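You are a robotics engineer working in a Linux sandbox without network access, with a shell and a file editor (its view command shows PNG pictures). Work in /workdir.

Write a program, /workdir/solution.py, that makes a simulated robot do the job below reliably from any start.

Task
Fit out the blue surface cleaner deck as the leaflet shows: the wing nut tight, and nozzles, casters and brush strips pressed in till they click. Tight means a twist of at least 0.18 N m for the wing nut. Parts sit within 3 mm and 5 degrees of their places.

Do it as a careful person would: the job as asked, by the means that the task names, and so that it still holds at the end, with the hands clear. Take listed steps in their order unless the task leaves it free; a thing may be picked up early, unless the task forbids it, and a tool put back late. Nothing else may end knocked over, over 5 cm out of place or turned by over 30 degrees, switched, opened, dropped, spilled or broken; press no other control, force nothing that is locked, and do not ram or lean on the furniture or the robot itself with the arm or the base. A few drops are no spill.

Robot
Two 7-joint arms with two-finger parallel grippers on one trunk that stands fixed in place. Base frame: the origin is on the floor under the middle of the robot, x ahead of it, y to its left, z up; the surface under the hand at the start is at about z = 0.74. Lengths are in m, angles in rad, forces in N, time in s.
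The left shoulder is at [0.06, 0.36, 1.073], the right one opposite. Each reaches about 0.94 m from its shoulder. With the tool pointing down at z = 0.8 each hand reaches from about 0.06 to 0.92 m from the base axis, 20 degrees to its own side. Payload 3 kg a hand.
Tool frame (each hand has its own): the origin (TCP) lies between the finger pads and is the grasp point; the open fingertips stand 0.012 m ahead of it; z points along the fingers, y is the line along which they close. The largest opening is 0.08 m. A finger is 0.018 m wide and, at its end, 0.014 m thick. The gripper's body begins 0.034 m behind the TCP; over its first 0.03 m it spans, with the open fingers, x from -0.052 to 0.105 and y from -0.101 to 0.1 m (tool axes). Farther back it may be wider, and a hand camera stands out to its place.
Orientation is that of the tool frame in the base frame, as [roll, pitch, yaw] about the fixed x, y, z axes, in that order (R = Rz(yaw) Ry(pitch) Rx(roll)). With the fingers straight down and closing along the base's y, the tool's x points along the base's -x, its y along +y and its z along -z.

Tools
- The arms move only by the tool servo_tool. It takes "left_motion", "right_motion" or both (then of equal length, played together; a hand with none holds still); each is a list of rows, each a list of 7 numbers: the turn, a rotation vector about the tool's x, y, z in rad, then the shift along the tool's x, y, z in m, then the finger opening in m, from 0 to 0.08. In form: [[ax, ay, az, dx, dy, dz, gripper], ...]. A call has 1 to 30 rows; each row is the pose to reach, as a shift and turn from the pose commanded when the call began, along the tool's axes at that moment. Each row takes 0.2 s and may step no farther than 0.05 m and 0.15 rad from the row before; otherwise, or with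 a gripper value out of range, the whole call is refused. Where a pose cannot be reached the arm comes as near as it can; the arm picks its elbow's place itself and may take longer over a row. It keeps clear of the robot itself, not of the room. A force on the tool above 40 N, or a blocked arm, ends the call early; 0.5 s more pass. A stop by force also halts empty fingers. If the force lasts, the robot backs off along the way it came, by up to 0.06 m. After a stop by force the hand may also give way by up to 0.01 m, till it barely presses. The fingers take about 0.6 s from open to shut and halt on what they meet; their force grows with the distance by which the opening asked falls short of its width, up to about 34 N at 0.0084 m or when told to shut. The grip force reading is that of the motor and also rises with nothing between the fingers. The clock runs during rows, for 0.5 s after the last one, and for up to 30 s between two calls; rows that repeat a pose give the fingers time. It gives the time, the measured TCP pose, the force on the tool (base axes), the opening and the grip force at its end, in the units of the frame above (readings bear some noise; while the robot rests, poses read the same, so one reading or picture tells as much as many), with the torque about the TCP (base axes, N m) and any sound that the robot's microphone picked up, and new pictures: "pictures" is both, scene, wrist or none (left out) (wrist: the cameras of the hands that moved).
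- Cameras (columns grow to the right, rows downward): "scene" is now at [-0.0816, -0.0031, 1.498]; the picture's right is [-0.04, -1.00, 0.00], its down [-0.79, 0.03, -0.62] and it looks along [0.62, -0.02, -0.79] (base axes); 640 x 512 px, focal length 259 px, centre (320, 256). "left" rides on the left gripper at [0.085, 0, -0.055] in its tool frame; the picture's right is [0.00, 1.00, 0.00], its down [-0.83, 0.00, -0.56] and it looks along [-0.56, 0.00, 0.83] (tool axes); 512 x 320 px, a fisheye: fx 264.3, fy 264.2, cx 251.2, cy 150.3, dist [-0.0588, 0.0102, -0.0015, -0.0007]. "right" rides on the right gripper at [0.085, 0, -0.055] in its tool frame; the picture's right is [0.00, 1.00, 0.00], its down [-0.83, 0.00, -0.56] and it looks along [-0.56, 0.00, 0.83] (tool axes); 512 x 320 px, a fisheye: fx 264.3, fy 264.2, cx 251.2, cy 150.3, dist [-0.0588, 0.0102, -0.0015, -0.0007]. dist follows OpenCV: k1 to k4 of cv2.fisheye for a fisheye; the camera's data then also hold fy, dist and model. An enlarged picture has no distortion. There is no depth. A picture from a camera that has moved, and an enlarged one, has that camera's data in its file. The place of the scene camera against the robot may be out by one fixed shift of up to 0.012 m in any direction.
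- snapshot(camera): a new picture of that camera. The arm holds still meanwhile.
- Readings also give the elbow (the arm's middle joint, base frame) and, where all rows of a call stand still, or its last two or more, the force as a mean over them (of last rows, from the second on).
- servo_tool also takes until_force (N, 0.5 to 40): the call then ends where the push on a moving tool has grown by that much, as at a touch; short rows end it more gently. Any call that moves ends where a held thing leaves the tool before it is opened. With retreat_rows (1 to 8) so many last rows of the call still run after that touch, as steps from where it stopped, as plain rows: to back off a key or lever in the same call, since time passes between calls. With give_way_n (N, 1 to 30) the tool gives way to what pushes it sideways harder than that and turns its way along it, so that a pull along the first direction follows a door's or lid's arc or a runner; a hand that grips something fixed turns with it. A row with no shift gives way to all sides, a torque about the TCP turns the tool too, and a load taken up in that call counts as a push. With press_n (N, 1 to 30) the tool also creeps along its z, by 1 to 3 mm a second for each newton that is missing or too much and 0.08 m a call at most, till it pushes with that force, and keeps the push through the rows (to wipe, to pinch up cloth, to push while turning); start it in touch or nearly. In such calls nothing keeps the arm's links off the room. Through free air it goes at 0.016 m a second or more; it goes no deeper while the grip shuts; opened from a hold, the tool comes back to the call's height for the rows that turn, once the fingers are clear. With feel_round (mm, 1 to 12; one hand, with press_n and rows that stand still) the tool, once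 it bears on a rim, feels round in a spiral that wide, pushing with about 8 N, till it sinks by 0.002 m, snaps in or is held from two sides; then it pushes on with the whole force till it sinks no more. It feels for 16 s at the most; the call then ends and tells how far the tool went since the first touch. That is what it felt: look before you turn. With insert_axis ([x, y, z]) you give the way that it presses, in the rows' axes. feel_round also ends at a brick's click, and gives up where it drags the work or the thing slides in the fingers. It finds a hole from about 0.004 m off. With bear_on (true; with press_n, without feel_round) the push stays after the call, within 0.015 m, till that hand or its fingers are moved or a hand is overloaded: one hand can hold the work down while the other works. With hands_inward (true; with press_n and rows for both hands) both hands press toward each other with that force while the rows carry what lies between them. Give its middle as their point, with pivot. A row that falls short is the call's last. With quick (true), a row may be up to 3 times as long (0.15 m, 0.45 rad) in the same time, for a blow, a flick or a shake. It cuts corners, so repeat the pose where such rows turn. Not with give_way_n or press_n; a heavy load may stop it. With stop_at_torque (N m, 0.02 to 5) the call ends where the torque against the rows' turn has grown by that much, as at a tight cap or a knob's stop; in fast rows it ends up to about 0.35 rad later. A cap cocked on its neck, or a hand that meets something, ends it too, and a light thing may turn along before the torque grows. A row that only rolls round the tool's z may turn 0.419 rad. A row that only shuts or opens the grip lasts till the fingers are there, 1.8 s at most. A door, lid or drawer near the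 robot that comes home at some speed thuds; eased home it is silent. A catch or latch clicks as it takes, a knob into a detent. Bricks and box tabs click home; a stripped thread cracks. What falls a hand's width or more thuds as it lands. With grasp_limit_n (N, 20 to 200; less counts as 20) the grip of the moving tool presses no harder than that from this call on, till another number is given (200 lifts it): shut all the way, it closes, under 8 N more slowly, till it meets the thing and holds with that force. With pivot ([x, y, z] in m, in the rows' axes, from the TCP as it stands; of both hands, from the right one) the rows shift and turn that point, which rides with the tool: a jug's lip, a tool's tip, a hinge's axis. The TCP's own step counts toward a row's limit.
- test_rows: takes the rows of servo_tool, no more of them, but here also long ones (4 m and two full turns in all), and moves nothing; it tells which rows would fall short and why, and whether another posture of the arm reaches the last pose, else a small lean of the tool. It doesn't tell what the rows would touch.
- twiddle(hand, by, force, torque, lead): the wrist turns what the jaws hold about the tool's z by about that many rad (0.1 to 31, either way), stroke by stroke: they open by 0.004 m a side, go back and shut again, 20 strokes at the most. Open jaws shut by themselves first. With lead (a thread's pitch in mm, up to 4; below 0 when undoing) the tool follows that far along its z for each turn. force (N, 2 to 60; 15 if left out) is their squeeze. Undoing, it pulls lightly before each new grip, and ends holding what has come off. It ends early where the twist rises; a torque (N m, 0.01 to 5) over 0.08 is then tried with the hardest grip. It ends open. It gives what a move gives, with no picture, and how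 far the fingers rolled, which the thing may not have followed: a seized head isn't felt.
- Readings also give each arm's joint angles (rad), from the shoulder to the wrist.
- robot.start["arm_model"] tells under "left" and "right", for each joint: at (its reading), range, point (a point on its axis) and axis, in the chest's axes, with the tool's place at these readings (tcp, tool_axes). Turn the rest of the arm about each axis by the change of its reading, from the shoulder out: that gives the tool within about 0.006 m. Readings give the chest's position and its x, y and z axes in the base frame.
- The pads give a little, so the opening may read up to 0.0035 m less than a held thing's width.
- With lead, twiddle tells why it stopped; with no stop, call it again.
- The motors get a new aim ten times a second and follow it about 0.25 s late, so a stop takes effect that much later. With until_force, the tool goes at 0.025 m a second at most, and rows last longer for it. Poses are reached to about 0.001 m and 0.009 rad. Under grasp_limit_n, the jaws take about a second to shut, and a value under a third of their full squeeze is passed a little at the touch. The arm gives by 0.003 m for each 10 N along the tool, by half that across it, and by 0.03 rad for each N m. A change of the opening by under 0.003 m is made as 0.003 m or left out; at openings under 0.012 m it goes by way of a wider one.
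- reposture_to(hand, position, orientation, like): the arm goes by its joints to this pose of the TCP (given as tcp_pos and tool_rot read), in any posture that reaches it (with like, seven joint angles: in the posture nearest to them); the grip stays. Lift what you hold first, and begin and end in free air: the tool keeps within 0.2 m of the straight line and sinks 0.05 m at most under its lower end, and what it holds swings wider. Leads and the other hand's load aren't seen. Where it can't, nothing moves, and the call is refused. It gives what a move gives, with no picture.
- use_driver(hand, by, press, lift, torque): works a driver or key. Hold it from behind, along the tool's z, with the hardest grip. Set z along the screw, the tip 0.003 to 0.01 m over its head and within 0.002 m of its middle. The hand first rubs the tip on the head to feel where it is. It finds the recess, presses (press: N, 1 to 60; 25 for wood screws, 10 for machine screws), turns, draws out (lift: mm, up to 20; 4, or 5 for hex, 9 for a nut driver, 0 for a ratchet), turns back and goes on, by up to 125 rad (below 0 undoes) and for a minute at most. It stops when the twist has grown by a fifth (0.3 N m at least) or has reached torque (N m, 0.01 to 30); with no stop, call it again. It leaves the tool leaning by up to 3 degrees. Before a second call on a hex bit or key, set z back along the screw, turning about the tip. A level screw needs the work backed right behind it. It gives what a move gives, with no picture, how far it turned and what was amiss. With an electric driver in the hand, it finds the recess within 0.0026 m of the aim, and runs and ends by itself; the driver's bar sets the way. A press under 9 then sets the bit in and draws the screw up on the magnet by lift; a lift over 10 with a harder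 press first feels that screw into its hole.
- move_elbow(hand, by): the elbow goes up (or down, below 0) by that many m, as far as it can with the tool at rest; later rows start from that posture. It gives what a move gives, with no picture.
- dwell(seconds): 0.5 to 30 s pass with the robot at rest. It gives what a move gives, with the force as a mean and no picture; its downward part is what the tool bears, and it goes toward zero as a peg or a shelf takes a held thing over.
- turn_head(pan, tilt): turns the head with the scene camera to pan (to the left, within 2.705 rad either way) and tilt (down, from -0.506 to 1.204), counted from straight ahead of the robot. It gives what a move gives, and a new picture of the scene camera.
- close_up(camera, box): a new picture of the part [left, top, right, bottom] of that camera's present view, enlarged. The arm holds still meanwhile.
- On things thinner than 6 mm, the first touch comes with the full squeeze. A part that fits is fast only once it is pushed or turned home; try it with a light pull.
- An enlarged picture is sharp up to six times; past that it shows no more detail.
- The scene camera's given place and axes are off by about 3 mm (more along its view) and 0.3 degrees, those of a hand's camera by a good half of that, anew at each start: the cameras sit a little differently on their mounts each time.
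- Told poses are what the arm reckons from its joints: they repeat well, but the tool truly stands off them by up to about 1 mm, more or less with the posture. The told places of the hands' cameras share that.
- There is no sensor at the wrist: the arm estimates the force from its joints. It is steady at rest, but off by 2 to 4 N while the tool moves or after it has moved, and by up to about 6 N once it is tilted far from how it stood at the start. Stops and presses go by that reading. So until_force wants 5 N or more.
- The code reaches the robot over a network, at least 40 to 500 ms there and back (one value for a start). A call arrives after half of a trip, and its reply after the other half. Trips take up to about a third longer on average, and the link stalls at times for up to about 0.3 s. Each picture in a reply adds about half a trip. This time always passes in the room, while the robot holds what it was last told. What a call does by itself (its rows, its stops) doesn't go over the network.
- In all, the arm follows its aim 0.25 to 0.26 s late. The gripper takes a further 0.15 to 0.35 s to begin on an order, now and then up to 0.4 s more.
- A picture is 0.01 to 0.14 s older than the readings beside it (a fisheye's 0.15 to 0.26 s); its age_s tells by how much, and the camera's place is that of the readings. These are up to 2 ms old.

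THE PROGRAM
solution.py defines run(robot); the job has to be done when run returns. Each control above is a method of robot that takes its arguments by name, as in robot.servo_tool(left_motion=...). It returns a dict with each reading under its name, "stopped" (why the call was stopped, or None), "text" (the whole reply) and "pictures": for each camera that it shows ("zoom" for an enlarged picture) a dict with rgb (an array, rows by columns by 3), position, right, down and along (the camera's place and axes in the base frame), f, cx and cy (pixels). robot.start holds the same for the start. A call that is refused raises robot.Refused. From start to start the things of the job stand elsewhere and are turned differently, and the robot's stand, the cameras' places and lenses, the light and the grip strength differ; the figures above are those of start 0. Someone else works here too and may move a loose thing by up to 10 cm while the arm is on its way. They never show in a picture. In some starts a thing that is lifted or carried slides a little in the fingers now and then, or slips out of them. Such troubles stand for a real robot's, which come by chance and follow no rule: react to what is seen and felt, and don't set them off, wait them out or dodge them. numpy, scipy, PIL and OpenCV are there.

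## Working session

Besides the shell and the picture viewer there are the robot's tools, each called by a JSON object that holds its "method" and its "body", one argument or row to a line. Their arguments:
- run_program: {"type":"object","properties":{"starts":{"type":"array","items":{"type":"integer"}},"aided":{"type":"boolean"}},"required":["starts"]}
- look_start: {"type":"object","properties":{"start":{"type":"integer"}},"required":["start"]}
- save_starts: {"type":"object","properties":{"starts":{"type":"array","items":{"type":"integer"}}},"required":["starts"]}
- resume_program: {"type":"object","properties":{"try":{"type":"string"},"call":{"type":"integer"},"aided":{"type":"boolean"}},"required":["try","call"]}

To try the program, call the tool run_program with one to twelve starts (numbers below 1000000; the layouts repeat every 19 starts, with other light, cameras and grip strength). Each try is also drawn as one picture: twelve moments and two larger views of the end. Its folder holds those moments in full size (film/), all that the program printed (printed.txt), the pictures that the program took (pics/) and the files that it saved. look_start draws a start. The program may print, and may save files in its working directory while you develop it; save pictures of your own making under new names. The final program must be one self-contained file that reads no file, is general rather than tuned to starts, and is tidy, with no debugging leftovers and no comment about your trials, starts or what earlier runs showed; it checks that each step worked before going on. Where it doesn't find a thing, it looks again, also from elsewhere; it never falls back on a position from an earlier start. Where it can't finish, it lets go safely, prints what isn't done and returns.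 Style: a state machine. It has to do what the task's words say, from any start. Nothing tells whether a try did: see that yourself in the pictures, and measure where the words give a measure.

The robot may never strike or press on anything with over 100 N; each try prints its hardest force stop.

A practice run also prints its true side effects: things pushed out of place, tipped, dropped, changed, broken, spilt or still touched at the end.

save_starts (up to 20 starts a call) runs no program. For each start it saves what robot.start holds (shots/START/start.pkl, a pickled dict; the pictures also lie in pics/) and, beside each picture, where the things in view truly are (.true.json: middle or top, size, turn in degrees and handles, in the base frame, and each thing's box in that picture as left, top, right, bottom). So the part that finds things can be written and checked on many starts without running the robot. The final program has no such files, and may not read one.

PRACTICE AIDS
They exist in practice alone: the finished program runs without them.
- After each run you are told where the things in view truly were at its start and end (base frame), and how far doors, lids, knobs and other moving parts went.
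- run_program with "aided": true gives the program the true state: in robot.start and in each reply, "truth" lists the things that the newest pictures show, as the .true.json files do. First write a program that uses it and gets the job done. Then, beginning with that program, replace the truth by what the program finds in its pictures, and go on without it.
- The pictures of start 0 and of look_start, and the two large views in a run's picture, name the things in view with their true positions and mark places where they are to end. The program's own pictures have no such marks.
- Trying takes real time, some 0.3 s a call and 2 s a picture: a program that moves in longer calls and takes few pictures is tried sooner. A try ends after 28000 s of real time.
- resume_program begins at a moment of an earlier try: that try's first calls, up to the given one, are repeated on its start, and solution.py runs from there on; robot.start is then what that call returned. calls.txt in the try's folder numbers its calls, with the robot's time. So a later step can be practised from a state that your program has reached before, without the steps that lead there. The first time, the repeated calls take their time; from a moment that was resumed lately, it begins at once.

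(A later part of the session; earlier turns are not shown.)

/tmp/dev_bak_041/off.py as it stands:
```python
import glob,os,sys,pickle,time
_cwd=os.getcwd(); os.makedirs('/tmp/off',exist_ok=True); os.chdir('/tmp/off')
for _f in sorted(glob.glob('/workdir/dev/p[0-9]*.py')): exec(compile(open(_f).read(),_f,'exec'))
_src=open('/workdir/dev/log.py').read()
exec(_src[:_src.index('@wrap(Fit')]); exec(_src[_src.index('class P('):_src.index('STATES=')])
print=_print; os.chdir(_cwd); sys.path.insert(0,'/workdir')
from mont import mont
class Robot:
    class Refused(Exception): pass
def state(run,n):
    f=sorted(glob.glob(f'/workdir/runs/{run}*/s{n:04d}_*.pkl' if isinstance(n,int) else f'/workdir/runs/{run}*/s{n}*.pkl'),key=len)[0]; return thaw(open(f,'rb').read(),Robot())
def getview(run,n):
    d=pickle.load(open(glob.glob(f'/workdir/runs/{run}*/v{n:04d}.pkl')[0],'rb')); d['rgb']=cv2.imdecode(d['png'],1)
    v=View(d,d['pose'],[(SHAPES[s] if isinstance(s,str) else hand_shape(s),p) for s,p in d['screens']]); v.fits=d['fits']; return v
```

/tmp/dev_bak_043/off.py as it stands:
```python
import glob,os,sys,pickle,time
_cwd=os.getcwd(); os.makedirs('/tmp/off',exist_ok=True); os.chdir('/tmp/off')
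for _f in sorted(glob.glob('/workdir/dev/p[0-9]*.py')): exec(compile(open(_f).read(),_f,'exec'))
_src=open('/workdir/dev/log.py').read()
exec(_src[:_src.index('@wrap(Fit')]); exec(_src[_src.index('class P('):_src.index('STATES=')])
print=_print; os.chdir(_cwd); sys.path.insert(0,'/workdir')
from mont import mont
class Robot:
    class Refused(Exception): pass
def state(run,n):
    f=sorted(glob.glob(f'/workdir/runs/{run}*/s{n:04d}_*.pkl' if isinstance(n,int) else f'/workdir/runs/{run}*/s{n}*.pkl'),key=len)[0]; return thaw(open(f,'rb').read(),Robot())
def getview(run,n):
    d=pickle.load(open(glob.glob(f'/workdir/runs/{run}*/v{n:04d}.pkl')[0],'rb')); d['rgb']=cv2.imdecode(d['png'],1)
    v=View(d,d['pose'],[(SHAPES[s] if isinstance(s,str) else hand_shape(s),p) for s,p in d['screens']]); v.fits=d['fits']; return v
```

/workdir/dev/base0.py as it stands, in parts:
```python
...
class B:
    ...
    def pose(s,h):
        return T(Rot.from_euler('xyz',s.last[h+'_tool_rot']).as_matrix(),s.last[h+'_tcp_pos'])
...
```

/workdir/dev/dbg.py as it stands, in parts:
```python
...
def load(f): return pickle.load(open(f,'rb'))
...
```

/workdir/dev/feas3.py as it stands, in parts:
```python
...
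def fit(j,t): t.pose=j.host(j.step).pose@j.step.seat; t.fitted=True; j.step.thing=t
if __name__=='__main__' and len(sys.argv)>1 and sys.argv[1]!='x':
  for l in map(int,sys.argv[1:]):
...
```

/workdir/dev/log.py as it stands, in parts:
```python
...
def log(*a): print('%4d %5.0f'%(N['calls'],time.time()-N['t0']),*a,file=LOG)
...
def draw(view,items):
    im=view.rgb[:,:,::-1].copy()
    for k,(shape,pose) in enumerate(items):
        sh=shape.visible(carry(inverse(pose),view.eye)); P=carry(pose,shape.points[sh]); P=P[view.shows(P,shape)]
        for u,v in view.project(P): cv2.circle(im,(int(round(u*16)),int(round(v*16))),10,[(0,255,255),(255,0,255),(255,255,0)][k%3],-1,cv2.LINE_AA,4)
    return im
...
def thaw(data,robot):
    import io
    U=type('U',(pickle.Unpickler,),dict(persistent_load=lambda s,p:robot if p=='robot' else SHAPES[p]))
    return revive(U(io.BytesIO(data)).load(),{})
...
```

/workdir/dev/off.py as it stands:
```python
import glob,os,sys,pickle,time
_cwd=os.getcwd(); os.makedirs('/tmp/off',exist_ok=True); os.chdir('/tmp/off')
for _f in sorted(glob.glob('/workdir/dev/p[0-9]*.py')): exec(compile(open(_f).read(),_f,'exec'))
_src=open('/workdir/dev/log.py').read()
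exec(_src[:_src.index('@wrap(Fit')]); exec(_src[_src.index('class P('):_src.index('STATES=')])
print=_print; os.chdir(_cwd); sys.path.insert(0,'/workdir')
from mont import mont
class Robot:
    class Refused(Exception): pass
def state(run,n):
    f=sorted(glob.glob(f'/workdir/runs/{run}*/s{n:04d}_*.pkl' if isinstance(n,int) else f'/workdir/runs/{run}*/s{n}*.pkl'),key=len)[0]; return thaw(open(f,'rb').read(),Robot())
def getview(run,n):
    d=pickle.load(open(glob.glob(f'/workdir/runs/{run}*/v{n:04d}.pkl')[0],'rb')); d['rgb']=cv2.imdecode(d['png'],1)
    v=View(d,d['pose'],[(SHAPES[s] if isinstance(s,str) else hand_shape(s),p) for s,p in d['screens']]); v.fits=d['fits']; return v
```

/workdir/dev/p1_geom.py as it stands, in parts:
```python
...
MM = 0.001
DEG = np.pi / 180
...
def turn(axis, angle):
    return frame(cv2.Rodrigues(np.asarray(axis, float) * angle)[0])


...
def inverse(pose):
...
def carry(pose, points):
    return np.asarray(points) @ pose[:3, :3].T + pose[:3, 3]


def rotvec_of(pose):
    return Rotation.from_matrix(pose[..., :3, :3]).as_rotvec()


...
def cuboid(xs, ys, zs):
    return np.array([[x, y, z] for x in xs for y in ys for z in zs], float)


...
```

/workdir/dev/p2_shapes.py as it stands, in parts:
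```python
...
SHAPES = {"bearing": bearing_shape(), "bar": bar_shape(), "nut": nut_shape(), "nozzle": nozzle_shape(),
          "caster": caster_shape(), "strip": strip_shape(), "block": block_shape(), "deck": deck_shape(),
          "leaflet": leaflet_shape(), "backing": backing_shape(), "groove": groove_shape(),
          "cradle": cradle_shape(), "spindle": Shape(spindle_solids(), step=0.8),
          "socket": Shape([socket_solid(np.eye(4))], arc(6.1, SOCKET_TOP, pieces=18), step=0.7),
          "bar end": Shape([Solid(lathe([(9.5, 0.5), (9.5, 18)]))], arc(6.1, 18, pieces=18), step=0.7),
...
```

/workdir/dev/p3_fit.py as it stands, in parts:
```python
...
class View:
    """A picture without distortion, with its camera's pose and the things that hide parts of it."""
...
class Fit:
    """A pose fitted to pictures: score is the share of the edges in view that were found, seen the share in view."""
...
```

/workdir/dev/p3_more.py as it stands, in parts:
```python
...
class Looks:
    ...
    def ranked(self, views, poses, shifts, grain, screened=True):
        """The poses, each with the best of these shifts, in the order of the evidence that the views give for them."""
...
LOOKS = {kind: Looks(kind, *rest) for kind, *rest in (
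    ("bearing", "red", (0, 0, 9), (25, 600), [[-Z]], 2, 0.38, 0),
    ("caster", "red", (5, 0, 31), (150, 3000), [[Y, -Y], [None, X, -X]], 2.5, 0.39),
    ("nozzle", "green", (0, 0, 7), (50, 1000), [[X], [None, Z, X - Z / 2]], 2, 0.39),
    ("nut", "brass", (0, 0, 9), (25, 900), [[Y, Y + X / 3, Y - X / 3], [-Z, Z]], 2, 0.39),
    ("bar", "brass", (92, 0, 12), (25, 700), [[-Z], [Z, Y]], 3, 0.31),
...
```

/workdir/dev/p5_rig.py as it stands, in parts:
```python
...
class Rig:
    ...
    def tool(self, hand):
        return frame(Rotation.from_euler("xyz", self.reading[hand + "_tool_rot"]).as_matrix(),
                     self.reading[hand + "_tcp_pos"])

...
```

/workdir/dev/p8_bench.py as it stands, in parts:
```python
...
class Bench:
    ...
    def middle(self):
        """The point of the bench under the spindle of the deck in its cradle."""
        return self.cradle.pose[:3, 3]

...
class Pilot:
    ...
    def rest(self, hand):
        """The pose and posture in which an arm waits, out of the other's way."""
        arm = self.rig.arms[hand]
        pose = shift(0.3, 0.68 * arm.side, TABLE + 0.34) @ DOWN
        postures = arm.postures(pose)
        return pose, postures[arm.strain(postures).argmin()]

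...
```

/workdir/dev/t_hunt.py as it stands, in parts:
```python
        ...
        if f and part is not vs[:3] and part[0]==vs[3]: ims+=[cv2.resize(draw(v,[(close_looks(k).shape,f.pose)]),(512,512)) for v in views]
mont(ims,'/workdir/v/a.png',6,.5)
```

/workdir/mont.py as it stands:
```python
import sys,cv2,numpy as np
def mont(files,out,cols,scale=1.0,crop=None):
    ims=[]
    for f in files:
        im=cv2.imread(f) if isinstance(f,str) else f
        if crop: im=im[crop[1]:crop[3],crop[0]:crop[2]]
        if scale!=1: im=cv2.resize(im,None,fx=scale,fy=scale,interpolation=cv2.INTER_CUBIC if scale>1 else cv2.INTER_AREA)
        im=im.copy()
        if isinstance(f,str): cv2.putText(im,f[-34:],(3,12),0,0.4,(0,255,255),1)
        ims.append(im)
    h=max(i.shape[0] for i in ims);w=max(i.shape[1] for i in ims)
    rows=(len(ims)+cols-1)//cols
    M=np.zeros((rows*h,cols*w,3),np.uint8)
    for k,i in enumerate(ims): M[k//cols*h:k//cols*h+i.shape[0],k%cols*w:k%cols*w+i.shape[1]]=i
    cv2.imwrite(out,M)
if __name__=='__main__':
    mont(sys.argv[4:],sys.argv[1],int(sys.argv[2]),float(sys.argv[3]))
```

```bash
cd /workdir; cat > dev/stripset.py <<'E'
exec(open('/workdir/dev/off.py').read())
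SHAPES['clutter']=SHAPES['stand']
import re
S=[]
for r in sorted(glob.glob('/workdir/runs/0[345]*')):
    run=os.path.basename(r)
    if not os.path.exists(r+'/log.txt') or run<'036': continue
    L=open(r+'/log.txt').read().split('\n')
    for i,l in enumerate(L):
        if '== seat strip' in l:
            n=int(l.split()[0]); rest=L[i+1:i+60]
            end=next((k for k,x in enumerate(rest) if '##' in x),None)
            if end is None: continue
            vs=[int(x.split()[3]) for x in rest[:end+1] if ' view ' in x and 'backing' in x]
            fs=sorted(glob.glob(f'{r}/s{n:04d}_seat*.pkl'),key=len)
            if not vs or not fs: continue
            try: j=thaw(open(fs[-1],'rb').read(),Robot()); hand=j.hand; v=getview(run,vs[0])
            except Exception as e: print(run,n,e); continue
            over=[x[11:].strip() for x in rest[:end] if ' over ' in x]
            S.append(dict(run=run,n=vs[0],tool=v.pose@inverse(j.rig.mount[hand]),held=inverse(j.rig.loads[hand].grip.pose),out=rest[end].split('##')[1].strip(),over=over[-1:] ,inhand=[x[11:].strip() for x in rest[:end] if 'in hand' in x]))
pickle.dump(S,open('/workdir/dev/stripset.pkl','wb'))
import collections; print(len(S),collections.Counter(s['out'] for s in S))
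for s in S:
    if s['out']!='strip fitted' or max(abs(float(x)) for x in re.findall(r'-?\d+\.\d*',s['inhand'][0]))>2: print(s['run'],s['n'],s['inhand'],s['out'][-22:],s['over'])
E
python dev/stripset.py | sed 's/  */ /g'
```

```text
54 Counter({'strip fitted': 40, 'seat: the strip has slid in the fingers': 8, 'seat: the strip did not go home': 6})
037_start1 651 ['in hand [ 0.1 -0. 0.3] [-0.2 0.2 0.1]'] strip did not go home ['over 3.1 [-0.6 1.4] [-0.1 0.2 -0.6]']
043_start12 656 ['in hand [ 0.9 -0. -0.5] [0.3 2.8 0.1]'] strip fitted ['over -0.3 [0.2 0.3] [ 0.8 -0.1 -0.2]']
043_start17 724 ['in hand [ 0.3 0.6 -1.1] [-0.4 2.2 -0.7]'] strip fitted ['over 0.6 [-0.7 -0.2] [ 0.5 -0.2 -0.3]']
043_start17 748 ['in hand [ 0.8 -0.1 -2. ] [-0.1 2.4 0.1]'] strip fitted ['over 1.4 [-0.5 -0.5] [ 0.5 -0. 0.2]']
043_start3 560 ['in hand [ 1.1 0.2 -2.9] [-1. -0.1 -1. ]'] strip fitted ['over 2.4 [-0.4 0.3] [-0.2 -0.3 -0. ]']
049_start26 573 ['in hand [ 0.6 0.3 -1.4] [-0.2 2.6 -0.1]'] strip fitted ['over 1.2 [-1. 0.3] [-0.4 0.2 -0.2]']
049_start26 655 ['in hand [ 0.9 -0. -1.4] [0.4 2.3 0.1]'] strip fitted ['over 1.1 [-1.3 -0.3] [ 0.3 0.5 -0.2]']
050_start38 525 ['in hand [2.1 0. 3.2] [-0.3 0.7 -0.3]'] strip did not go home ['over 8.9 [ 1.4 -0.4] [ 0.4 -0.1 -0.2]']
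050_start38 533 ['in hand [ 3.6 -0.3 -10.3] [-0.6 -6.5 -0.1]'] as slid in the fingers []
050_start38 535 ['in hand [-7.3 0. 5.9] [ 0.9 -6.5 0.2]'] as slid in the fingers []
050_start38 537 ['in hand [ 0.3 0.1 -0.6] [-0.1 -0.4 0.1]'] strip did not go home ['over 8.7 [ 1.1 -1.1] [-0.3 -0.4 -0.1]']
050_start38 596 ['in hand [-2.1 0.5 3.1] [-1.2 1.2 0.5]'] strip fitted ['over -3.6 [ 0. -1.7] [-0.2 0.1 0.4]']
050_start40 560 ['in hand [-2.5 0.1 -2.9] [-0.1 3.9 0.1]'] strip did not go home ['over 27.9 [ 3.6 -2.3] [-4.5 -3.2 -0.5]']
050_start40 570 ['in hand [5.9 0.2 6.2] [-1.7 -1.4 -0.3]'] as slid in the fingers []
050_start40 572 ['in hand [-7.7 0.2 2.5] [ 1. 14.1 0.1]'] as slid in the fingers []
050_start42 643 ['in hand [-3.9 0. -3.4] [-0.6 -0.3 0.3]'] as slid in the fingers []
050_start42 645 ['in hand [-0.2 0. 0.9] [0.5 0.1 0.1]'] strip did not go home ['over 7.7 [ 1. -0.] [ 0.2 -0.1 -0.2]']
050_start42 679 ['in hand [ 0.4 -0.2 -3.7] [0. 0. 0.3]'] strip fitted ['over 2.5 [ 0.3 -0.5] [ 0.3 -0.1 -0.1]']
050_start43 561 ['in hand [ 0.3 -0.1 -1.2] [0.2 2.1 0.4]'] strip fitted ['over 0.5 [-0.5 -0.3] [1. 0.4 0.1]']
050_start44 563 ['in hand [ 0.3 0.2 -6.2] [ 0.2 -0.7 -0.7]'] as slid in the fingers []
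050_start44 565 ['in hand [-0.1 -0.1 1.6] [-0.8 0.5 -0. ]'] strip did not go home ['over 4.7 [-0.2 -0.9] [-0.2 -0.2 0.4]']
050_start44 705 ['in hand [-8.8 0.6 -1.6] [1. 0.9 0.4]'] as slid in the fingers []
050_start44 707 ['in hand [-10.2 0. 11.2] [ 0.7 6.5 -0.1]'] as slid in the fingers []
```

```bash
cd /workdir; sed -n '/^def line/,/^class Shape/p' dev/p1_geom.py | head -90; sed -n '/^class Shape/,$p' dev/p1_geom.py
```

```text
def line(start, end, normal, dark=(0, 0, 0)):
    """A straight edge on a face with that normal; dark points to its darker side, where that is known."""
    return [np.array([start, end, normal, dark], float)]


def arc(radius, z, normal=(0, 1), dark=(0, 0), span=(0, 2 * np.pi), pieces=36):
    """An edge round z; normal and dark are given as (outward, upward)."""
    angles = np.linspace(*span, pieces + 1)
    lines = []
    for a, b in zip(angles, angles[1:]):
        axes = np.array([heading((a + b) / 2), Z])
        lines += line(radius * heading(a) + z * Z, radius * heading(b) + z * Z, normal @ axes, dark @ axes)
    return lines


def moved(pose, lines):
    return [np.vstack([carry(pose, rows[:2]), rows[2:] @ pose[:3, :3].T]) for rows in lines]


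class Solid:
    """A convex piece of a thing.  Drawn pieces give edges to fit; painted ones bear the thing's colour."""

    def __init__(self, corners, painted=False, drawn=True, hides=True):
        self.hull = ConvexHull(np.asarray(corners, float) * MM)
        self.corners = self.hull.points[self.hull.vertices]
        self.planes = np.unique(np.round(self.hull.equations, 7), axis=0)
        self.painted, self.drawn, self.hides = painted, drawn, hides

    def holds(self, points, depth):
        return (points @ self.planes[:, :3].T + self.planes[:, 3]).max(axis=1) < -depth

    def edges(self):
        hull = self.hull
        for i, neighbours in enumerate(hull.neighbors):
            for k, j in enumerate(neighbours):
                a, b = hull.equations[i, :3], hull.equations[j, :3]
                if i < j and a @ b < 0.9999:
                    p, q = hull.points[np.delete(hull.simplices[i], k)]
                    yield p, q, a, b

    def skin(self, spacing):
        points = []
        for a, b, c in self.hull.points[self.hull.simplices]:
            n = int(max(norm(b - a), norm(c - a), norm(c - b)) / spacing) + 1
            i, j = np.nonzero(np.add.outer(np.arange(n + 1), np.arange(n + 1)) <= n)
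            points.append(a + np.outer(i / n, b - a) + np.outer(j / n, c - a))
        return np.concatenate(points)

    def blocks(self, points, eye):
        """Which points this solid hides from the eye."""
        height = points @ self.planes[:, :3].T + self.planes[:, 3] + 0.15 * MM
        climb = (eye @ self.planes[:, :3].T + self.planes[:, 3]) - height
        with np.errstate(divide="ignore", invalid="ignore"):
            crossing = -height / climb
        enter = np.where(climb < 0, crossing, 0).max(axis=1)
        leave = np.where(climb > 0, crossing, 1).min(axis=1)
        return np.maximum(enter, 0) < np.minimum(leave, 1)


class Screen:
    """Solids that hide what lies behind them."""

    def __init__(self, solids):
        self.solids, self.hiders = solids, [solid for solid in solids if solid.hides]
        self.middles = np.array([solid.corners.mean(axis=0) for solid in self.hiders]).reshape(-1, 3)
        self.radii = np.array([norm(solid.corners - middle).max() for solid, middle in zip(self.hiders, self.middles)])

    def hidden(self, points, eye):
        blocked, ahead = np.zeros(len(points), bool), self.middles - eye
        crossed = np.sum(ahead ** 2, axis=1) - (unit(points - eye) @ ahead.T) ** 2 < self.radii ** 2
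        for solid, near in zip(self.hiders, crossed.T):
            if near.any():
                blocked[near] |= solid.blocks(points[near], eye)
        return blocked


class Shape(Screen):
class Shape(Screen):
    """A rigid thing: convex solids, further lines that show on it, a cloud of surface points and spots of paint."""

    def __init__(self, solids, lines=(), step=1.0, spacing=2.5, bulk=None, paint=()):
        super().__init__(solids)
        edges = [(p, q, a, b, np.zeros(3), a @ b < 0.93) for s in solids if s.drawn for p, q, a, b in s.edges()]
        edges += [(p * MM, q * MM, n, n, dark, True) for p, q, n, dark in lines]
        rows = []
        for p, q, a, b, dark, crease in edges:
            count = max(1, round(norm(q - p) / (step * MM)))
            for share in (np.arange(count) + 0.5) / count:
                rows.append([*(p + share * (q - p)), *unit(q - p), *a, *b, *dark, crease, norm(q - p) / count])
        rows = np.array(rows).reshape(-1, 17)
        for solid in self.hiders:
            rows = rows[~solid.holds(rows[:, :3], 0.2 * MM)]
        self.points, self.along, self.face_a, self.face_b, self.dark = np.split(rows[:, :15], 5, axis=1)
        self.crease, self.weight = rows[:, 15] > 0, rows[:, 16] / (step * MM)
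        bulk = bulk or solids
        self.corners = np.concatenate([s.corners for s in bulk])
        self.cloud = thin_out(np.concatenate([s.skin(spacing * MM * 0.7) for s in bulk]), spacing * MM)
        self.centre = (self.corners.min(axis=0) + self.corners.max(axis=0)) / 2
        self.radius = norm(self.corners - self.centre).max()
        paint = [np.reshape(paint, (-1, 3)) * MM] + [s.skin(self.radius / 16) for s in solids if s.painted]
        self.paint = thin_out(np.concatenate(paint), self.radius / 12)
        self.paint = self.paint[::len(self.paint) // 250 + 1]

    def visible(self, eye):
        """Numbers of the edge samples that show from an eye in the shape's own frame."""
        sight = eye - self.points
        a, b = np.sum(sight * self.face_a, axis=1) > 0, np.sum(sight * self.face_b, axis=1) > 0
        shown = np.nonzero((a != b) | (a & self.crease))[0]
        return shown[~self.hidden(self.points[shown], eye)]
```

```bash
cd /workdir; cat > /tmp/s.py <<'E'
exec(open('/workdir/dev/off.py').read())
SHAPES['clutter']=SHAPES['stand']
import copy
S=pickle.load(open('/workdir/dev/stripset.pkl','rb'))
def flat(view):
    rgb=view.rgb.astype(np.float32); soft=cv2.GaussianBlur(rgb,(0,0),1)
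    blue=np.clip(((soft[...,2]-soft[...,0])/(soft[...,2]+soft[...,0]+20)-0.12)/0.18,0,1)[...,None]
    v=View(dict(rgb=rgb*(1-blue)+130*blue,f=view.f,cx=view.middle[0]+.5,cy=view.middle[1]+.5),view.pose,view.screens); v.blue=blue[...,0]; return v
L=LOOKS['backing']
def est(view,tool,held):
    v=flat(view); shape=L.shape; leeway=[0.03, 0.1, 0.05, 3 * MM, 0.5 * MM, 3 * MM]; grain=1.5*MM
    shifts=cuboid((0,),(0,),np.arange(-7,8)*grain)@tool[:3,:3].T
    poses=[tool@turn(Y,p)@held@turn(Z,s) for p in np.arange(-16,17)*grain/shape.radius for s in np.arange(-14,15)*grain/0.128]
    guesses=[tool@held]+L.ranked([v],poses,shifts,grain)[:25]
    fits=[Fit(shape,g,[v],leeway,(2,1.5,.8,.6),tool) for g in guesses]
    return v,fits
if __name__=='__main__':
    ims=[]
    for s in S:
        if s['out']=='strip fitted' and (s['run'],s['n']) not in (('050_start38',596),('050_start42',679),('043_start3',560)): continue
        view=getview(s['run'],s['n']); t0=time.time()
        v,fits=est(view,s['tool'],s['held']); f=max(fits,key=lambda f:f.score)
        A=s['tool']@s['held']; T=inverse(s['tool']); c=L.shape.centre
        print(s['run'],s['n'],'first %.2f best %.2f'%(fits[0].score,f.score),((carry(T@f.pose,c)-carry(T@A,c))/MM).round(1),(rotvec_of(T@f.pose@inverse(T@A))/DEG).round(1),'%.1fs'%(time.time()-t0))
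        v.rgb=np.uint8(v.rgb); im=draw(v,[(L.shape,f.pose)]); im=np.uint8(np.clip(im*1.0,0,255)); cv2.putText(im,f"{s['run']} {s['n']}",(5,20),0,.7,(0,0,255),2); ims.append(im[:400])
    mont(ims,'/workdir/v/a.png',5,0.6)
E
python /tmp/s.py
```

```text
037_start1 651 first 0.77 best 0.77 [-0.1  0.3  0.6] [-0.6 -0.3 -0.3] 2.8s
043_start3 560 first 0.51 best 0.83 [ 0.5  0.3 -1.5] [-1.4 -0.2 -1.3] 2.8s
050_start38 525 first 0.20 best 0.74 [-9.9  2.2  5.7] [ 1.9 -0.6 -5.1] 2.9s
050_start38 533 first 0.39 best 0.76 [-13.3   2.1  -3.5] [  2.6 -12.3  -4.6] 2.8s
050_start38 535 first 0.50 best 0.88 [-12.8   2.7  -4.8] [ 2.3 -6.7 -5.8] 2.7s
050_start38 537 first 0.68 best 0.93 [ 0.5 -0.5 -8.2] [ -2.3 -20.    0.1] 2.6s
050_start38 596 first 0.59 best 0.68 [-0.6  0.4 -0.3] [-2.2  1.7  1. ] 2.6s
050_start40 560 first 0.16 best 0.77 [ 5.2  0.8 -3.4] [-0.7  6.2 -2.4] 2.6s
050_start40 570 first 0.20 best 0.83 [9.2 1.8 3.7] [-0.  12.2 -5.8] 2.6s
050_start40 572 first 0.32 best 0.34 [14.   1.7  0.3] [-0.   0.5 -6.9] 2.7s
050_start42 643 first 0.12 best 0.89 [ 1.3 -0.8 -3. ] [ 0.7 -0.   3.4] 2.9s
050_start42 645 first 0.51 best 0.61 [ 5.1 -1.1  3.4] [2.5 1.7 3.5] 3.0s
050_start42 679 first 0.24 best 0.82 [ 0.2 -0.1 -2. ] [0.4 0.3 0.6] 3.0s
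050_start44 563 first 0.14 best 0.50 [18.5  1.7 -6. ] [-3.5  3.6 -9.7] 2.9s
050_start44 565 first 0.82 best 0.82 [-0.5  0.   1.6] [-0.6 -0.1 -0.3] 3.0s
050_start44 705 first 0.23 best 0.64 [ 6.7  1.5 -6.6] [ 1.6  2.2 -4.6] 2.8s
050_start44 707 first 0.21 best 0.69 [14.1  2.2 -2.3] [ 1.4  3.5 -9.1] 2.7s
```

View /workdir/v/a.png

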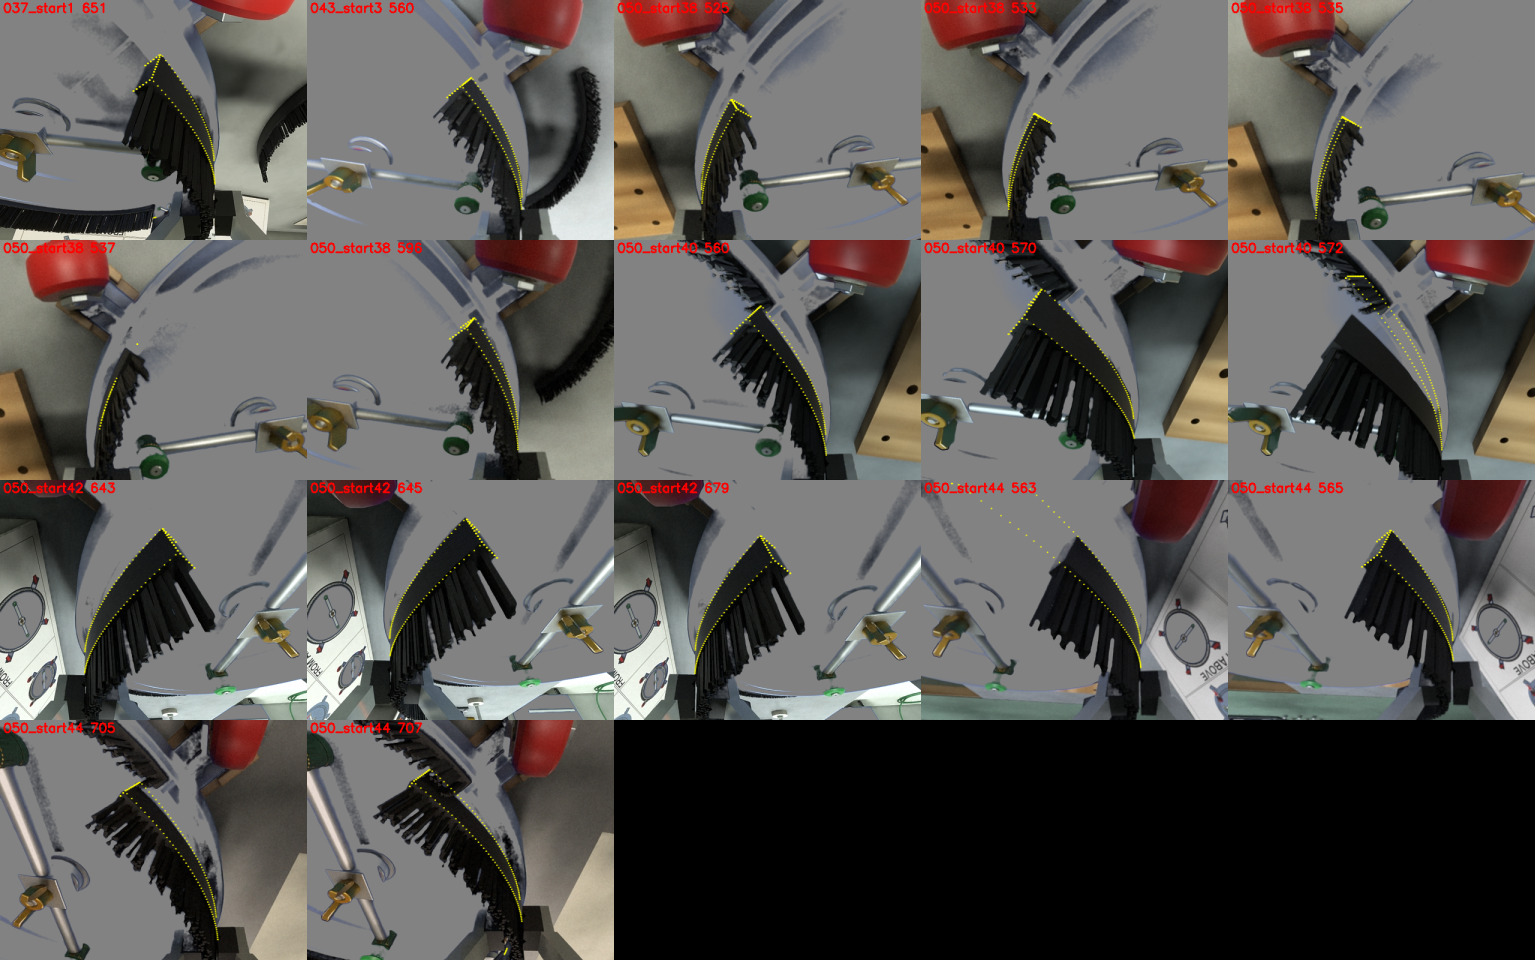

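```bash
cd /workdir; sed -n 112,193p dev/p6_room.py; cat > /tmp/t.py <<'E'
__name__='x'
exec(open('/tmp/s.py').read())
np.set_printoptions(precision=1,suppress=True)
R=[]
for s in S:
    view=getview(s['run'],s['n']); v,fits=est(view,s['tool'],s['held'])
    A=s['tool']@s['held']; T=inverse(s['tool']); c=L.shape.centre
    R.append([(f.score,f.seen,T@f.pose) for f in fits])
pickle.dump(R,open('/tmp/R.pkl','wb'))
E
python /tmp/t.py
```

```text
# ---------------------------------------------------------------- ways to hold the parts

PAD = cuboid((-8.9, 8.9), (0,), (-6.2, 12.2)) * MM


class Grip:
    """The tool's pose in a part's frame.  Only a fitting grip may put the part in its place.

    A grip that leans has its pads aslant by that angle, until the part tips as they shut on it.
    """

    def __init__(self, pose, spot, width, cost, fitting, lean=0.0):
        self.pose, self.spot, self.width, self.cost, self.fitting, self.lean = pose, spot, width, cost, fitting, lean

    def moved_to(self, pose):
        return Grip(pose, self.spot, self.width, self.cost, self.fitting, self.lean)

    def leaning(self, angle):
        """The grip with the hand's back leant outward by that angle from a strip's curve."""
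        pose = turn_about(self.spot, (angle - self.lean) * unit(np.cross(Z, self.spot))) @ self.pose
        return Grip(pose, self.spot, self.width, self.cost + 4 * (angle - self.lean), False, angle)

    @property
    def awkwardness(self):
        """What speaks against fitting the part with this grip."""
        return self.cost + 2 * (tilt_of(self.pose) / (30 * DEG)) ** 2


def grips_at(spot, closings, width, cost, fitting=False, low=-99, high=99, step=15):
    """Grips that close on the spot along these lines, from all sides, with the pads between low and high in z."""
    grips = []
    for closing in closings:
        first = -Z if abs(closing[2]) < 0.9 else X
        first = unit(first - closing * (first @ closing))
        for pitch in np.arange(0, 360, step) * DEG:
            along = spins(closing, pitch) @ first
            for across in (closing, -closing):
                rot = np.column_stack([np.cross(across, along), across, along])
                heights = PAD @ rot[2] / MM
                tcp = np.array([*spot[:2], np.clip(spot[2], low - heights.min(), high - heights.max())])
                grips.append(Grip(frame(rot, tcp * MM), np.array(spot) * MM, width * MM, cost,
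                                  fitting and along[2] < -0.65))
    return grips


def all_round(count):
    return [heading(k * np.pi / count) for k in range(count)]


def strip_end(grip):
    """The end of a strip that lies on the hand camera's side, in the strip's frame."""
    return STRIP_RADIUS * MM * heading(np.sign(grip.pose[1, 0]) * STRIP_HALF) + 8 * MM * Z


def strip_grips(angle):
    """A strip is fitted from near its middle, with one of its ends in the hand camera's view."""
    way = heading(angle * DEG)
    grips = [grip for low, cost in ((16, 0), (25, 0.6))
             for grip in grips_at(way * STRIP_RADIUS + (low + 4) * Z, [way], 8, cost + abs(angle) / 22, abs(angle) == 11, low)]
    for grip in grips:
        x, _, z = carry(inverse(grip.pose), strip_end(grip)) / MM - [85, 0, -55]
        grip.fitting &= bool(x < -0.15 * z)
    grips += [grip.leaning(lean * DEG) for grip in grips for lean in (15, 28) if tilt_of(grip.pose) < 20 * DEG]
    return grips + grips_at(way * STRIP_RADIUS + 18 * Z, [Z], 37, 2 + abs(angle) / 20)


GRIPS = {
    "bearing": grips_at((0, 0, 5), all_round(12), 32, 0, True, low=1.2),
    "bar": (grips_at((0, 0, 8), [Y], 26, 0, True, low=1.5)
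            + [grip for x in (-50, 50) for grip in grips_at((x, 0, 8), [Y, Z], 12, 2)]),
    "nut": (grips_at((0, 0, 8), [Y], 15, 0, True, low=4) + grips_at((0, 0, 16), [X], 40, 0.3, True, step=7.5)
            + grips_at((0, 0, 7), [Z], 15, 1.5)),
    "nozzle": (grips_at((0, 0, 7), all_round(6), 21.2, 0, True, low=2)
               + grips_at((0, 0, -7), all_round(6), 9, 0, high=-1.5) + grips_at((0, 0, 0.7), [Z], 27.5, 1.5)),
    "caster": (grips_at((0, 0, 27), [Y], 23.4, 0, True) + grips_at((5, 0, 29), [X], 36, 0.7, True)
               + grips_at((0, 0, -10), all_round(6), 10, 0, high=-1.5) + grips_at((2, 0, 14.5), [Z], 65, 2)
               + [grip for angle in (-45, -22, 22) for grip in grips_at((5, 0, 29), [spins(Y, angle * DEG) @ X], 36, 1.5)]),
    "strip": [grip for angle in (0, -11, 11, -22, 22, -33, 33) for grip in strip_grips(angle)],
    "deck": (grips_at((0, 0, 70), [Y], 8.4, 0, low=62, step=360)
             + grips_at((0, 0, 83), all_round(2), 6, 20, low=78.2, step=360)),
}
```

```bash
cd /workdir; cat > /tmp/u.py <<'E'
__name__='x'
exec(open('/tmp/s.py').read())
np.set_printoptions(precision=1,suppress=True)
R=pickle.load(open('/tmp/R.pkl','rb'))
def dev(h,h0):
    g,g0=inverse(h),inverse(h0)
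    along=(np.arctan2(g[1,3],g[0,3])-np.arctan2(g0[1,3],g0[0,3]))*128
    pitch=(np.arcsin(g[2,0])-np.arcsin(g0[2,0]))/DEG
    return np.array([along,(g[2,3]-g0[2,3])/MM,pitch])
for s,r in zip(S,R):
    h0=s['held']; seen0=r[0][1]
    def merit(x,w): 
        d=np.abs(dev(x[2],h0)); return x[0]*min(x[1]/seen0,1)-w*(d@[1,1.5,1])
    out=[]
    for w in (0,0.008,0.02):
        b=max(r,key=lambda x:merit(x,w)); out.append(f"{b[0]:.2f} {dev(b[2],h0)}")
    print(s['run'][2:3]+s['run'][9:],s['n'],s['out'][-7:],'%.2f'%r[0][0],' | '.join(out))
E
python /tmp/u.py | sed 's/  */ /g; s/\[ /[/g'
```

```text
71 583 fitted 0.85 0.87 [-0.5 -1.8 1.9] | 0.85 [-0.2 -0.1 1.7] | 0.85 [-0.2 -0.1 1.7]
71 607 fitted 0.60 0.89 [1.5 -0.7 -0.6] | 0.89 [1.5 -0.7 -0.6] | 0.89 [1.5 -0.7 -0.6]
71 651 go home 0.77 0.77 [0. 0.5 0.3] | 0.77 [0. 0.5 0.3] | 0.77 [0. 0.5 0.3]
71 667 fitted 0.81 0.81 [-0.2 0.3 0.2] | 0.81 [-0.2 0.3 0.2] | 0.81 [-0.2 0.3 0.2]
71 770 fitted 0.62 0.81 [-1.4 -2.4 0.2] | 0.81 [-1.3 -2.2 0.1] | 0.81 [-1.3 -2.2 0.1]
312 656 fitted 0.64 0.87 [-1.9 -3.8 1.2] | 0.87 [-1.8 -2.8 1. ] | 0.87 [-1.8 -2.8 1. ]
312 680 fitted 0.52 0.75 [1.8 -3.9 -2.6] | 0.75 [1.8 -3.9 -2.6] | 0.69 [2.2 -1.6 -1.6]
312 746 fitted 0.65 0.80 [1.5 0. -1.8] | 0.80 [1.5 0. -1.8] | 0.80 [1.5 0. -1.8]
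312 793 fitted 0.82 0.83 [-0.5 -0.8 -1.4] | 0.83 [-0.5 -0.8 -1.4] | 0.83 [-0.5 -0.8 -1.4]
317 724 fitted 0.63 0.92 [-1.5 -5. 1. ] | 0.92 [-1.5 -5. 1. ] | 0.89 [-1.3 -3.7 0.7]
317 748 fitted 0.59 0.89 [-1.4 -3.5 -0.1] | 0.89 [-1.4 -3.5 -0.1] | 0.89 [-1.4 -3.5 -0.1]
317 775 fitted 0.76 0.81 [-0.2 -2.7 -0.3] | 0.81 [-0.2 -2.7 -0.3] | 0.81 [-0.2 -2.7 -0.3]
317 819 fitted 0.85 0.85 [0.2 -1.4 0.1] | 0.85 [0.2 -1.4 0.1] | 0.85 [0.2 -1.4 0.1]
33 506 fitted 0.63 0.90 [1.4 -2.6 -0. ] | 0.90 [1.4 -2.6 -0. ] | 0.90 [1.4 -2.6 -0. ]
33 534 fitted 0.66 0.95 [1.8 -0.7 -0.2] | 0.95 [1.8 -0.7 -0.2] | 0.95 [1.8 -0.7 -0.2]
33 560 fitted 0.51 0.83 [-1. -1.9 0.2] | 0.83 [-1. -1.9 0.2] | 0.83 [-1. -1.9 0.2]
33 599 fitted 0.76 0.77 [0.3 -0.8 -1.5] | 0.77 [0.2 -0.6 -1.5] | 0.77 [0.2 -0.6 -1.5]
926 548 fitted 0.76 0.76 [-0.2 -2.4 -0.5] | 0.76 [-0.2 -2.4 -0.5] | 0.76 [-0.2 -2.4 -0.5]
926 573 fitted 0.63 0.82 [1. -3.5 -0.2] | 0.82 [1. -3.5 -0.2] | 0.82 [1. -3.5 -0.2]
926 602 fitted 0.92 0.93 [0.9 -3. 0.5] | 0.92 [0.6 -1.4 0.2] | 0.90 [0.3 0.3 -0.2]
926 655 fitted 0.57 0.76 [-1.4 -1.4 -0.9] | 0.76 [-1.4 -1.4 -0.9] | 0.76 [-1.4 -1.4 -0.9]
038 499 fitted 0.56 0.84 [-1.1 -2.9 0.7] | 0.84 [-1.1 -2.9 0.7] | 0.84 [-1.1 -2.9 0.7]
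038 525 go home 0.20 0.73 [-11.7 5.7 0.6] | 0.73 [-10.1 1.8 2.4] | 0.72 [-9.9 0.4 2.5]
038 533 fingers 0.39 0.76 [-12.2 2.2 12.4] | 0.75 [-12.1 1.5 12.5] | 0.39 [0.1 -1.2 -0.7]
038 535 fingers 0.50 0.88 [-15.1 -0.7 6.7] | 0.88 [-15.1 -0.3 6.6] | 0.50 [-0.1 -0.2 -0.5]
038 537 go home 0.68 0.92 [-10.2 -3.5 0.1] | 0.92 [-10.2 -3.5 0.1] | 0.89 [-10.4 -1.7 -0.1]
038 569 fitted 0.60 0.90 [2. -0.6 -0.1] | 0.90 [2. -0.6 -0.1] | 0.90 [2. -0.6 -0.1]
038 596 fitted 0.59 0.68 [1.2 -1.7 -1.6] | 0.68 [1.2 -1.7 -1.6] | 0.68 [1.2 -1.7 -1.6]
038 643 fitted 0.75 0.75 [0.7 -0.2 -0.1] | 0.75 [0.7 -0.2 -0.1] | 0.75 [0.7 -0.2 -0.1]
040 510 fitted 0.68 0.92 [1.5 -2.4 -0.9] | 0.92 [1.5 -2.4 -0.9] | 0.92 [1.5 -2.4 -0.9]
040 536 fitted 0.62 0.85 [1.7 -0. -1.4] | 0.85 [1.7 -0. -1.4] | 0.85 [1.7 -0. -1.4]
040 560 go home 0.16 0.77 [-5.3 -5.4 -6.2] | 0.77 [-5.3 -5.4 -6.2] | 0.77 [-5.3 -5.4 -6.2]
040 570 fingers 0.20 0.83 [-8.7 1.1 -12.2] | 0.83 [-8.7 1.1 -12.2] | 0.83 [-8.7 1.1 -12.2]
040 572 fingers 0.32 0.34 [-16. 1. -0.7] | 0.32 [-0.8 -0.2 -1.2] | 0.32 [-0.8 -0.2 -1.2]
040 601 fitted 0.45 0.80 [-6.2 -5.4 1.8] | 0.78 [-1.6 -3.7 -0.3] | 0.78 [-1.6 -3.7 -0.3]
040 648 fitted 0.75 0.80 [0.6 -4.4 -0.3] | 0.75 [0.1 -1.2 -0.6] | 0.75 [0.1 -1.2 -0.6]
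042 643 fingers 0.12 0.89 [3.2 -2.5 0. ] | 0.89 [3.2 -2.5 0. ] | 0.89 [3.2 -2.5 0. ]
042 645 go home 0.51 0.61 [5. 3.6 -1.7] | 0.61 [5. 3.6 -1.7] | 0.51 [-0.4 0.5 0.1]
042 679 fitted 0.24 0.82 [0.8 -2.1 -0.3] | 0.82 [0.8 -2.1 -0.3] | 0.82 [0.8 -2.1 -0.3]
042 705 fitted 0.89 0.92 [-0.3 -0.4 -0.8] | 0.92 [-0.3 -0.4 -0.8] | 0.92 [-0.3 -0.4 -0.8]
042 729 fitted 0.89 0.91 [0.9 2.1 -0. ] | 0.89 [0.6 0.5 0.3] | 0.89 [0.6 0.5 0.3]
042 769 fitted 0.86 0.86 [-0.3 -1.3 -0.8] | 0.86 [-0.3 -1.3 -0.8] | 0.84 [-0.5 -0.1 -0.9]
043 511 fitted 0.62 0.83 [1.6 -1.2 -1.4] | 0.83 [1.6 -1.2 -1.4] | 0.83 [1.6 -1.2 -1.4]
043 532 fitted 0.70 0.96 [1.7 -1.6 -1.4] | 0.96 [1.7 -1.6 -1.4] | 0.96 [1.7 -1.6 -1.4]
043 561 fitted 0.66 0.92 [-0.4 -0.6 -1.6] | 0.92 [-0.4 -0.6 -1.6] | 0.92 [-0.4 -0.6 -1.6]
043 608 fitted 0.59 0.87 [-2.3 -2.2 -0.9] | 0.87 [-2.3 -2.2 -0.9] | 0.87 [-2.3 -2.2 -0.9]
044 563 fingers 0.14 0.50 [-21.9 -1.4 -3.7] | 0.50 [-21.9 -1.4 -3.7] | 0.14 [-0.3 0.7 1.9]
044 565 go home 0.82 0.82 [0.7 1.3 0.1] | 0.82 [0.7 1.3 0.1] | 0.82 [0.7 1.3 0.1]
044 573 fitted 0.76 0.81 [0.8 1.5 -0.1] | 0.81 [0.8 1.5 -0.1] | 0.81 [0.8 1.5 -0.1]
044 599 fitted 0.90 0.90 [-0.3 -1.4 0.3] | 0.90 [-0.3 -1.4 0.3] | 0.90 [-0.3 -1.4 0.3]
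044 621 fitted 0.62 0.89 [-2.5 -3.5 -1.2] | 0.88 [-2.3 -2.5 -1.4] | 0.85 [-1.9 -0.5 -1.7]
044 705 fingers 0.23 0.64 [-8. -6.7 -2.1] | 0.64 [-8. -6.7 -2.1] | 0.64 [-8. -6.7 -2.1]
044 707 fingers 0.21 0.69 [-16.6 -2.7 -3.3] | 0.69 [-16.6 -2.7 -3.3] | 0.69 [-16.6 -2.7 -3.3]
044 733 fitted 0.74 0.93 [-1.7 -3.4 0.1] | 0.93 [-1.6 -2.8 -0.1] | 0.93 [-1.6 -2.8 -0.1]
```

```bash
cd /workdir; wc -l dev/p*.py; ls /tmp/s.py /tmp/u.py /tmp/R.pkl dev/stripset.pkl; cat /tmp/s.py; cat /tmp/u.py; free -m
```

```text
   245 dev/p1_geom.py
   157 dev/p2_shapes.py
   178 dev/p3_fit.py
   220 dev/p3_more.py
   116 dev/p4_arm.py
   156 dev/p5_rig.py
   193 dev/p6_room.py
   265 dev/p7_plan.py
   428 dev/p8_bench.py
   651 dev/p9_job.py
  2609 total
/tmp/R.pkl
/tmp/s.py
/tmp/u.py
dev/stripset.pkl
exec(open('/workdir/dev/off.py').read())
SHAPES['clutter']=SHAPES['stand']
import copy
S=pickle.load(open('/workdir/dev/stripset.pkl','rb'))
def flat(view):
    rgb=view.rgb.astype(np.float32); soft=cv2.GaussianBlur(rgb,(0,0),1)
    blue=np.clip(((soft[...,2]-soft[...,0])/(soft[...,2]+soft[...,0]+20)-0.12)/0.18,0,1)[...,None]
    v=View(dict(rgb=rgb*(1-blue)+130*blue,f=view.f,cx=view.middle[0]+.5,cy=view.middle[1]+.5),view.pose,view.screens); v.blue=blue[...,0]; return v
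L=LOOKS['backing']
def est(view,tool,held):
    v=flat(view); shape=L.shape; leeway=[0.03, 0.1, 0.05, 3 * MM, 0.5 * MM, 3 * MM]; grain=1.5*MM
    shifts=cuboid((0,),(0,),np.arange(-7,8)*grain)@tool[:3,:3].T
    poses=[tool@turn(Y,p)@held@turn(Z,s) for p in np.arange(-16,17)*grain/shape.radius for s in np.arange(-14,15)*grain/0.128]
    guesses=[tool@held]+L.ranked([v],poses,shifts,grain)[:25]
    fits=[Fit(shape,g,[v],leeway,(2,1.5,.8,.6),tool) for g in guesses]
    return v,fits
if __name__=='__main__':
    ims=[]
    for s in S:
        if s['out']=='strip fitted' and (s['run'],s['n']) not in (('050_start38',596),('050_start42',679),('043_start3',560)): continue
        view=getview(s['run'],s['n']); t0=time.time()
        v,fits=est(view,s['tool'],s['held']); f=max(fits,key=lambda f:f.score)
        A=s['tool']@s['held']; T=inverse(s['tool']); c=L.shape.centre
        print(s['run'],s['n'],'first %.2f best %.2f'%(fits[0].score,f.score),((carry(T@f.pose,c)-carry(T@A,c))/MM).round(1),(rotvec_of(T@f.pose@inverse(T@A))/DEG).round(1),'%.1fs'%(time.time()-t0))
        v.rgb=np.uint8(v.rgb); im=draw(v,[(L.shape,f.pose)]); im=np.uint8(np.clip(im*1.0,0,255)); cv2.putText(im,f"{s['run']} {s['n']}",(5,20),0,.7,(0,0,255),2); ims.append(im[:400])
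    mont(ims,'/workdir/v/a.png',5,0.6)
__name__='x'
exec(open('/tmp/s.py').read())
np.set_printoptions(precision=1,suppress=True)
R=pickle.load(open('/tmp/R.pkl','rb'))
def dev(h,h0):
    g,g0=inverse(h),inverse(h0)
    along=(np.arctan2(g[1,3],g[0,3])-np.arctan2(g0[1,3],g0[0,3]))*128
    pitch=(np.arcsin(g[2,0])-np.arcsin(g0[2,0]))/DEG
    return np.array([along,(g[2,3]-g0[2,3])/MM,pitch])
for s,r in zip(S,R):
    h0=s['held']; seen0=r[0][1]
    def merit(x,w): 
        d=np.abs(dev(x[2],h0)); return x[0]*min(x[1]/seen0,1)-w*(d@[1,1.5,1])
    out=[]
    for w in (0,0.008,0.02):
        b=max(r,key=lambda x:merit(x,w)); out.append(f"{b[0]:.2f} {dev(b[2],h0)}")
    print(s['run'][2:3]+s['run'][9:],s['n'],s['out'][-7:],'%.2f'%r[0][0],' | '.join(out))
               total        used        free      shared  buff/cache   available
Mem:            3984         333        3398          13         490        3651
Swap:              0           0           0
```

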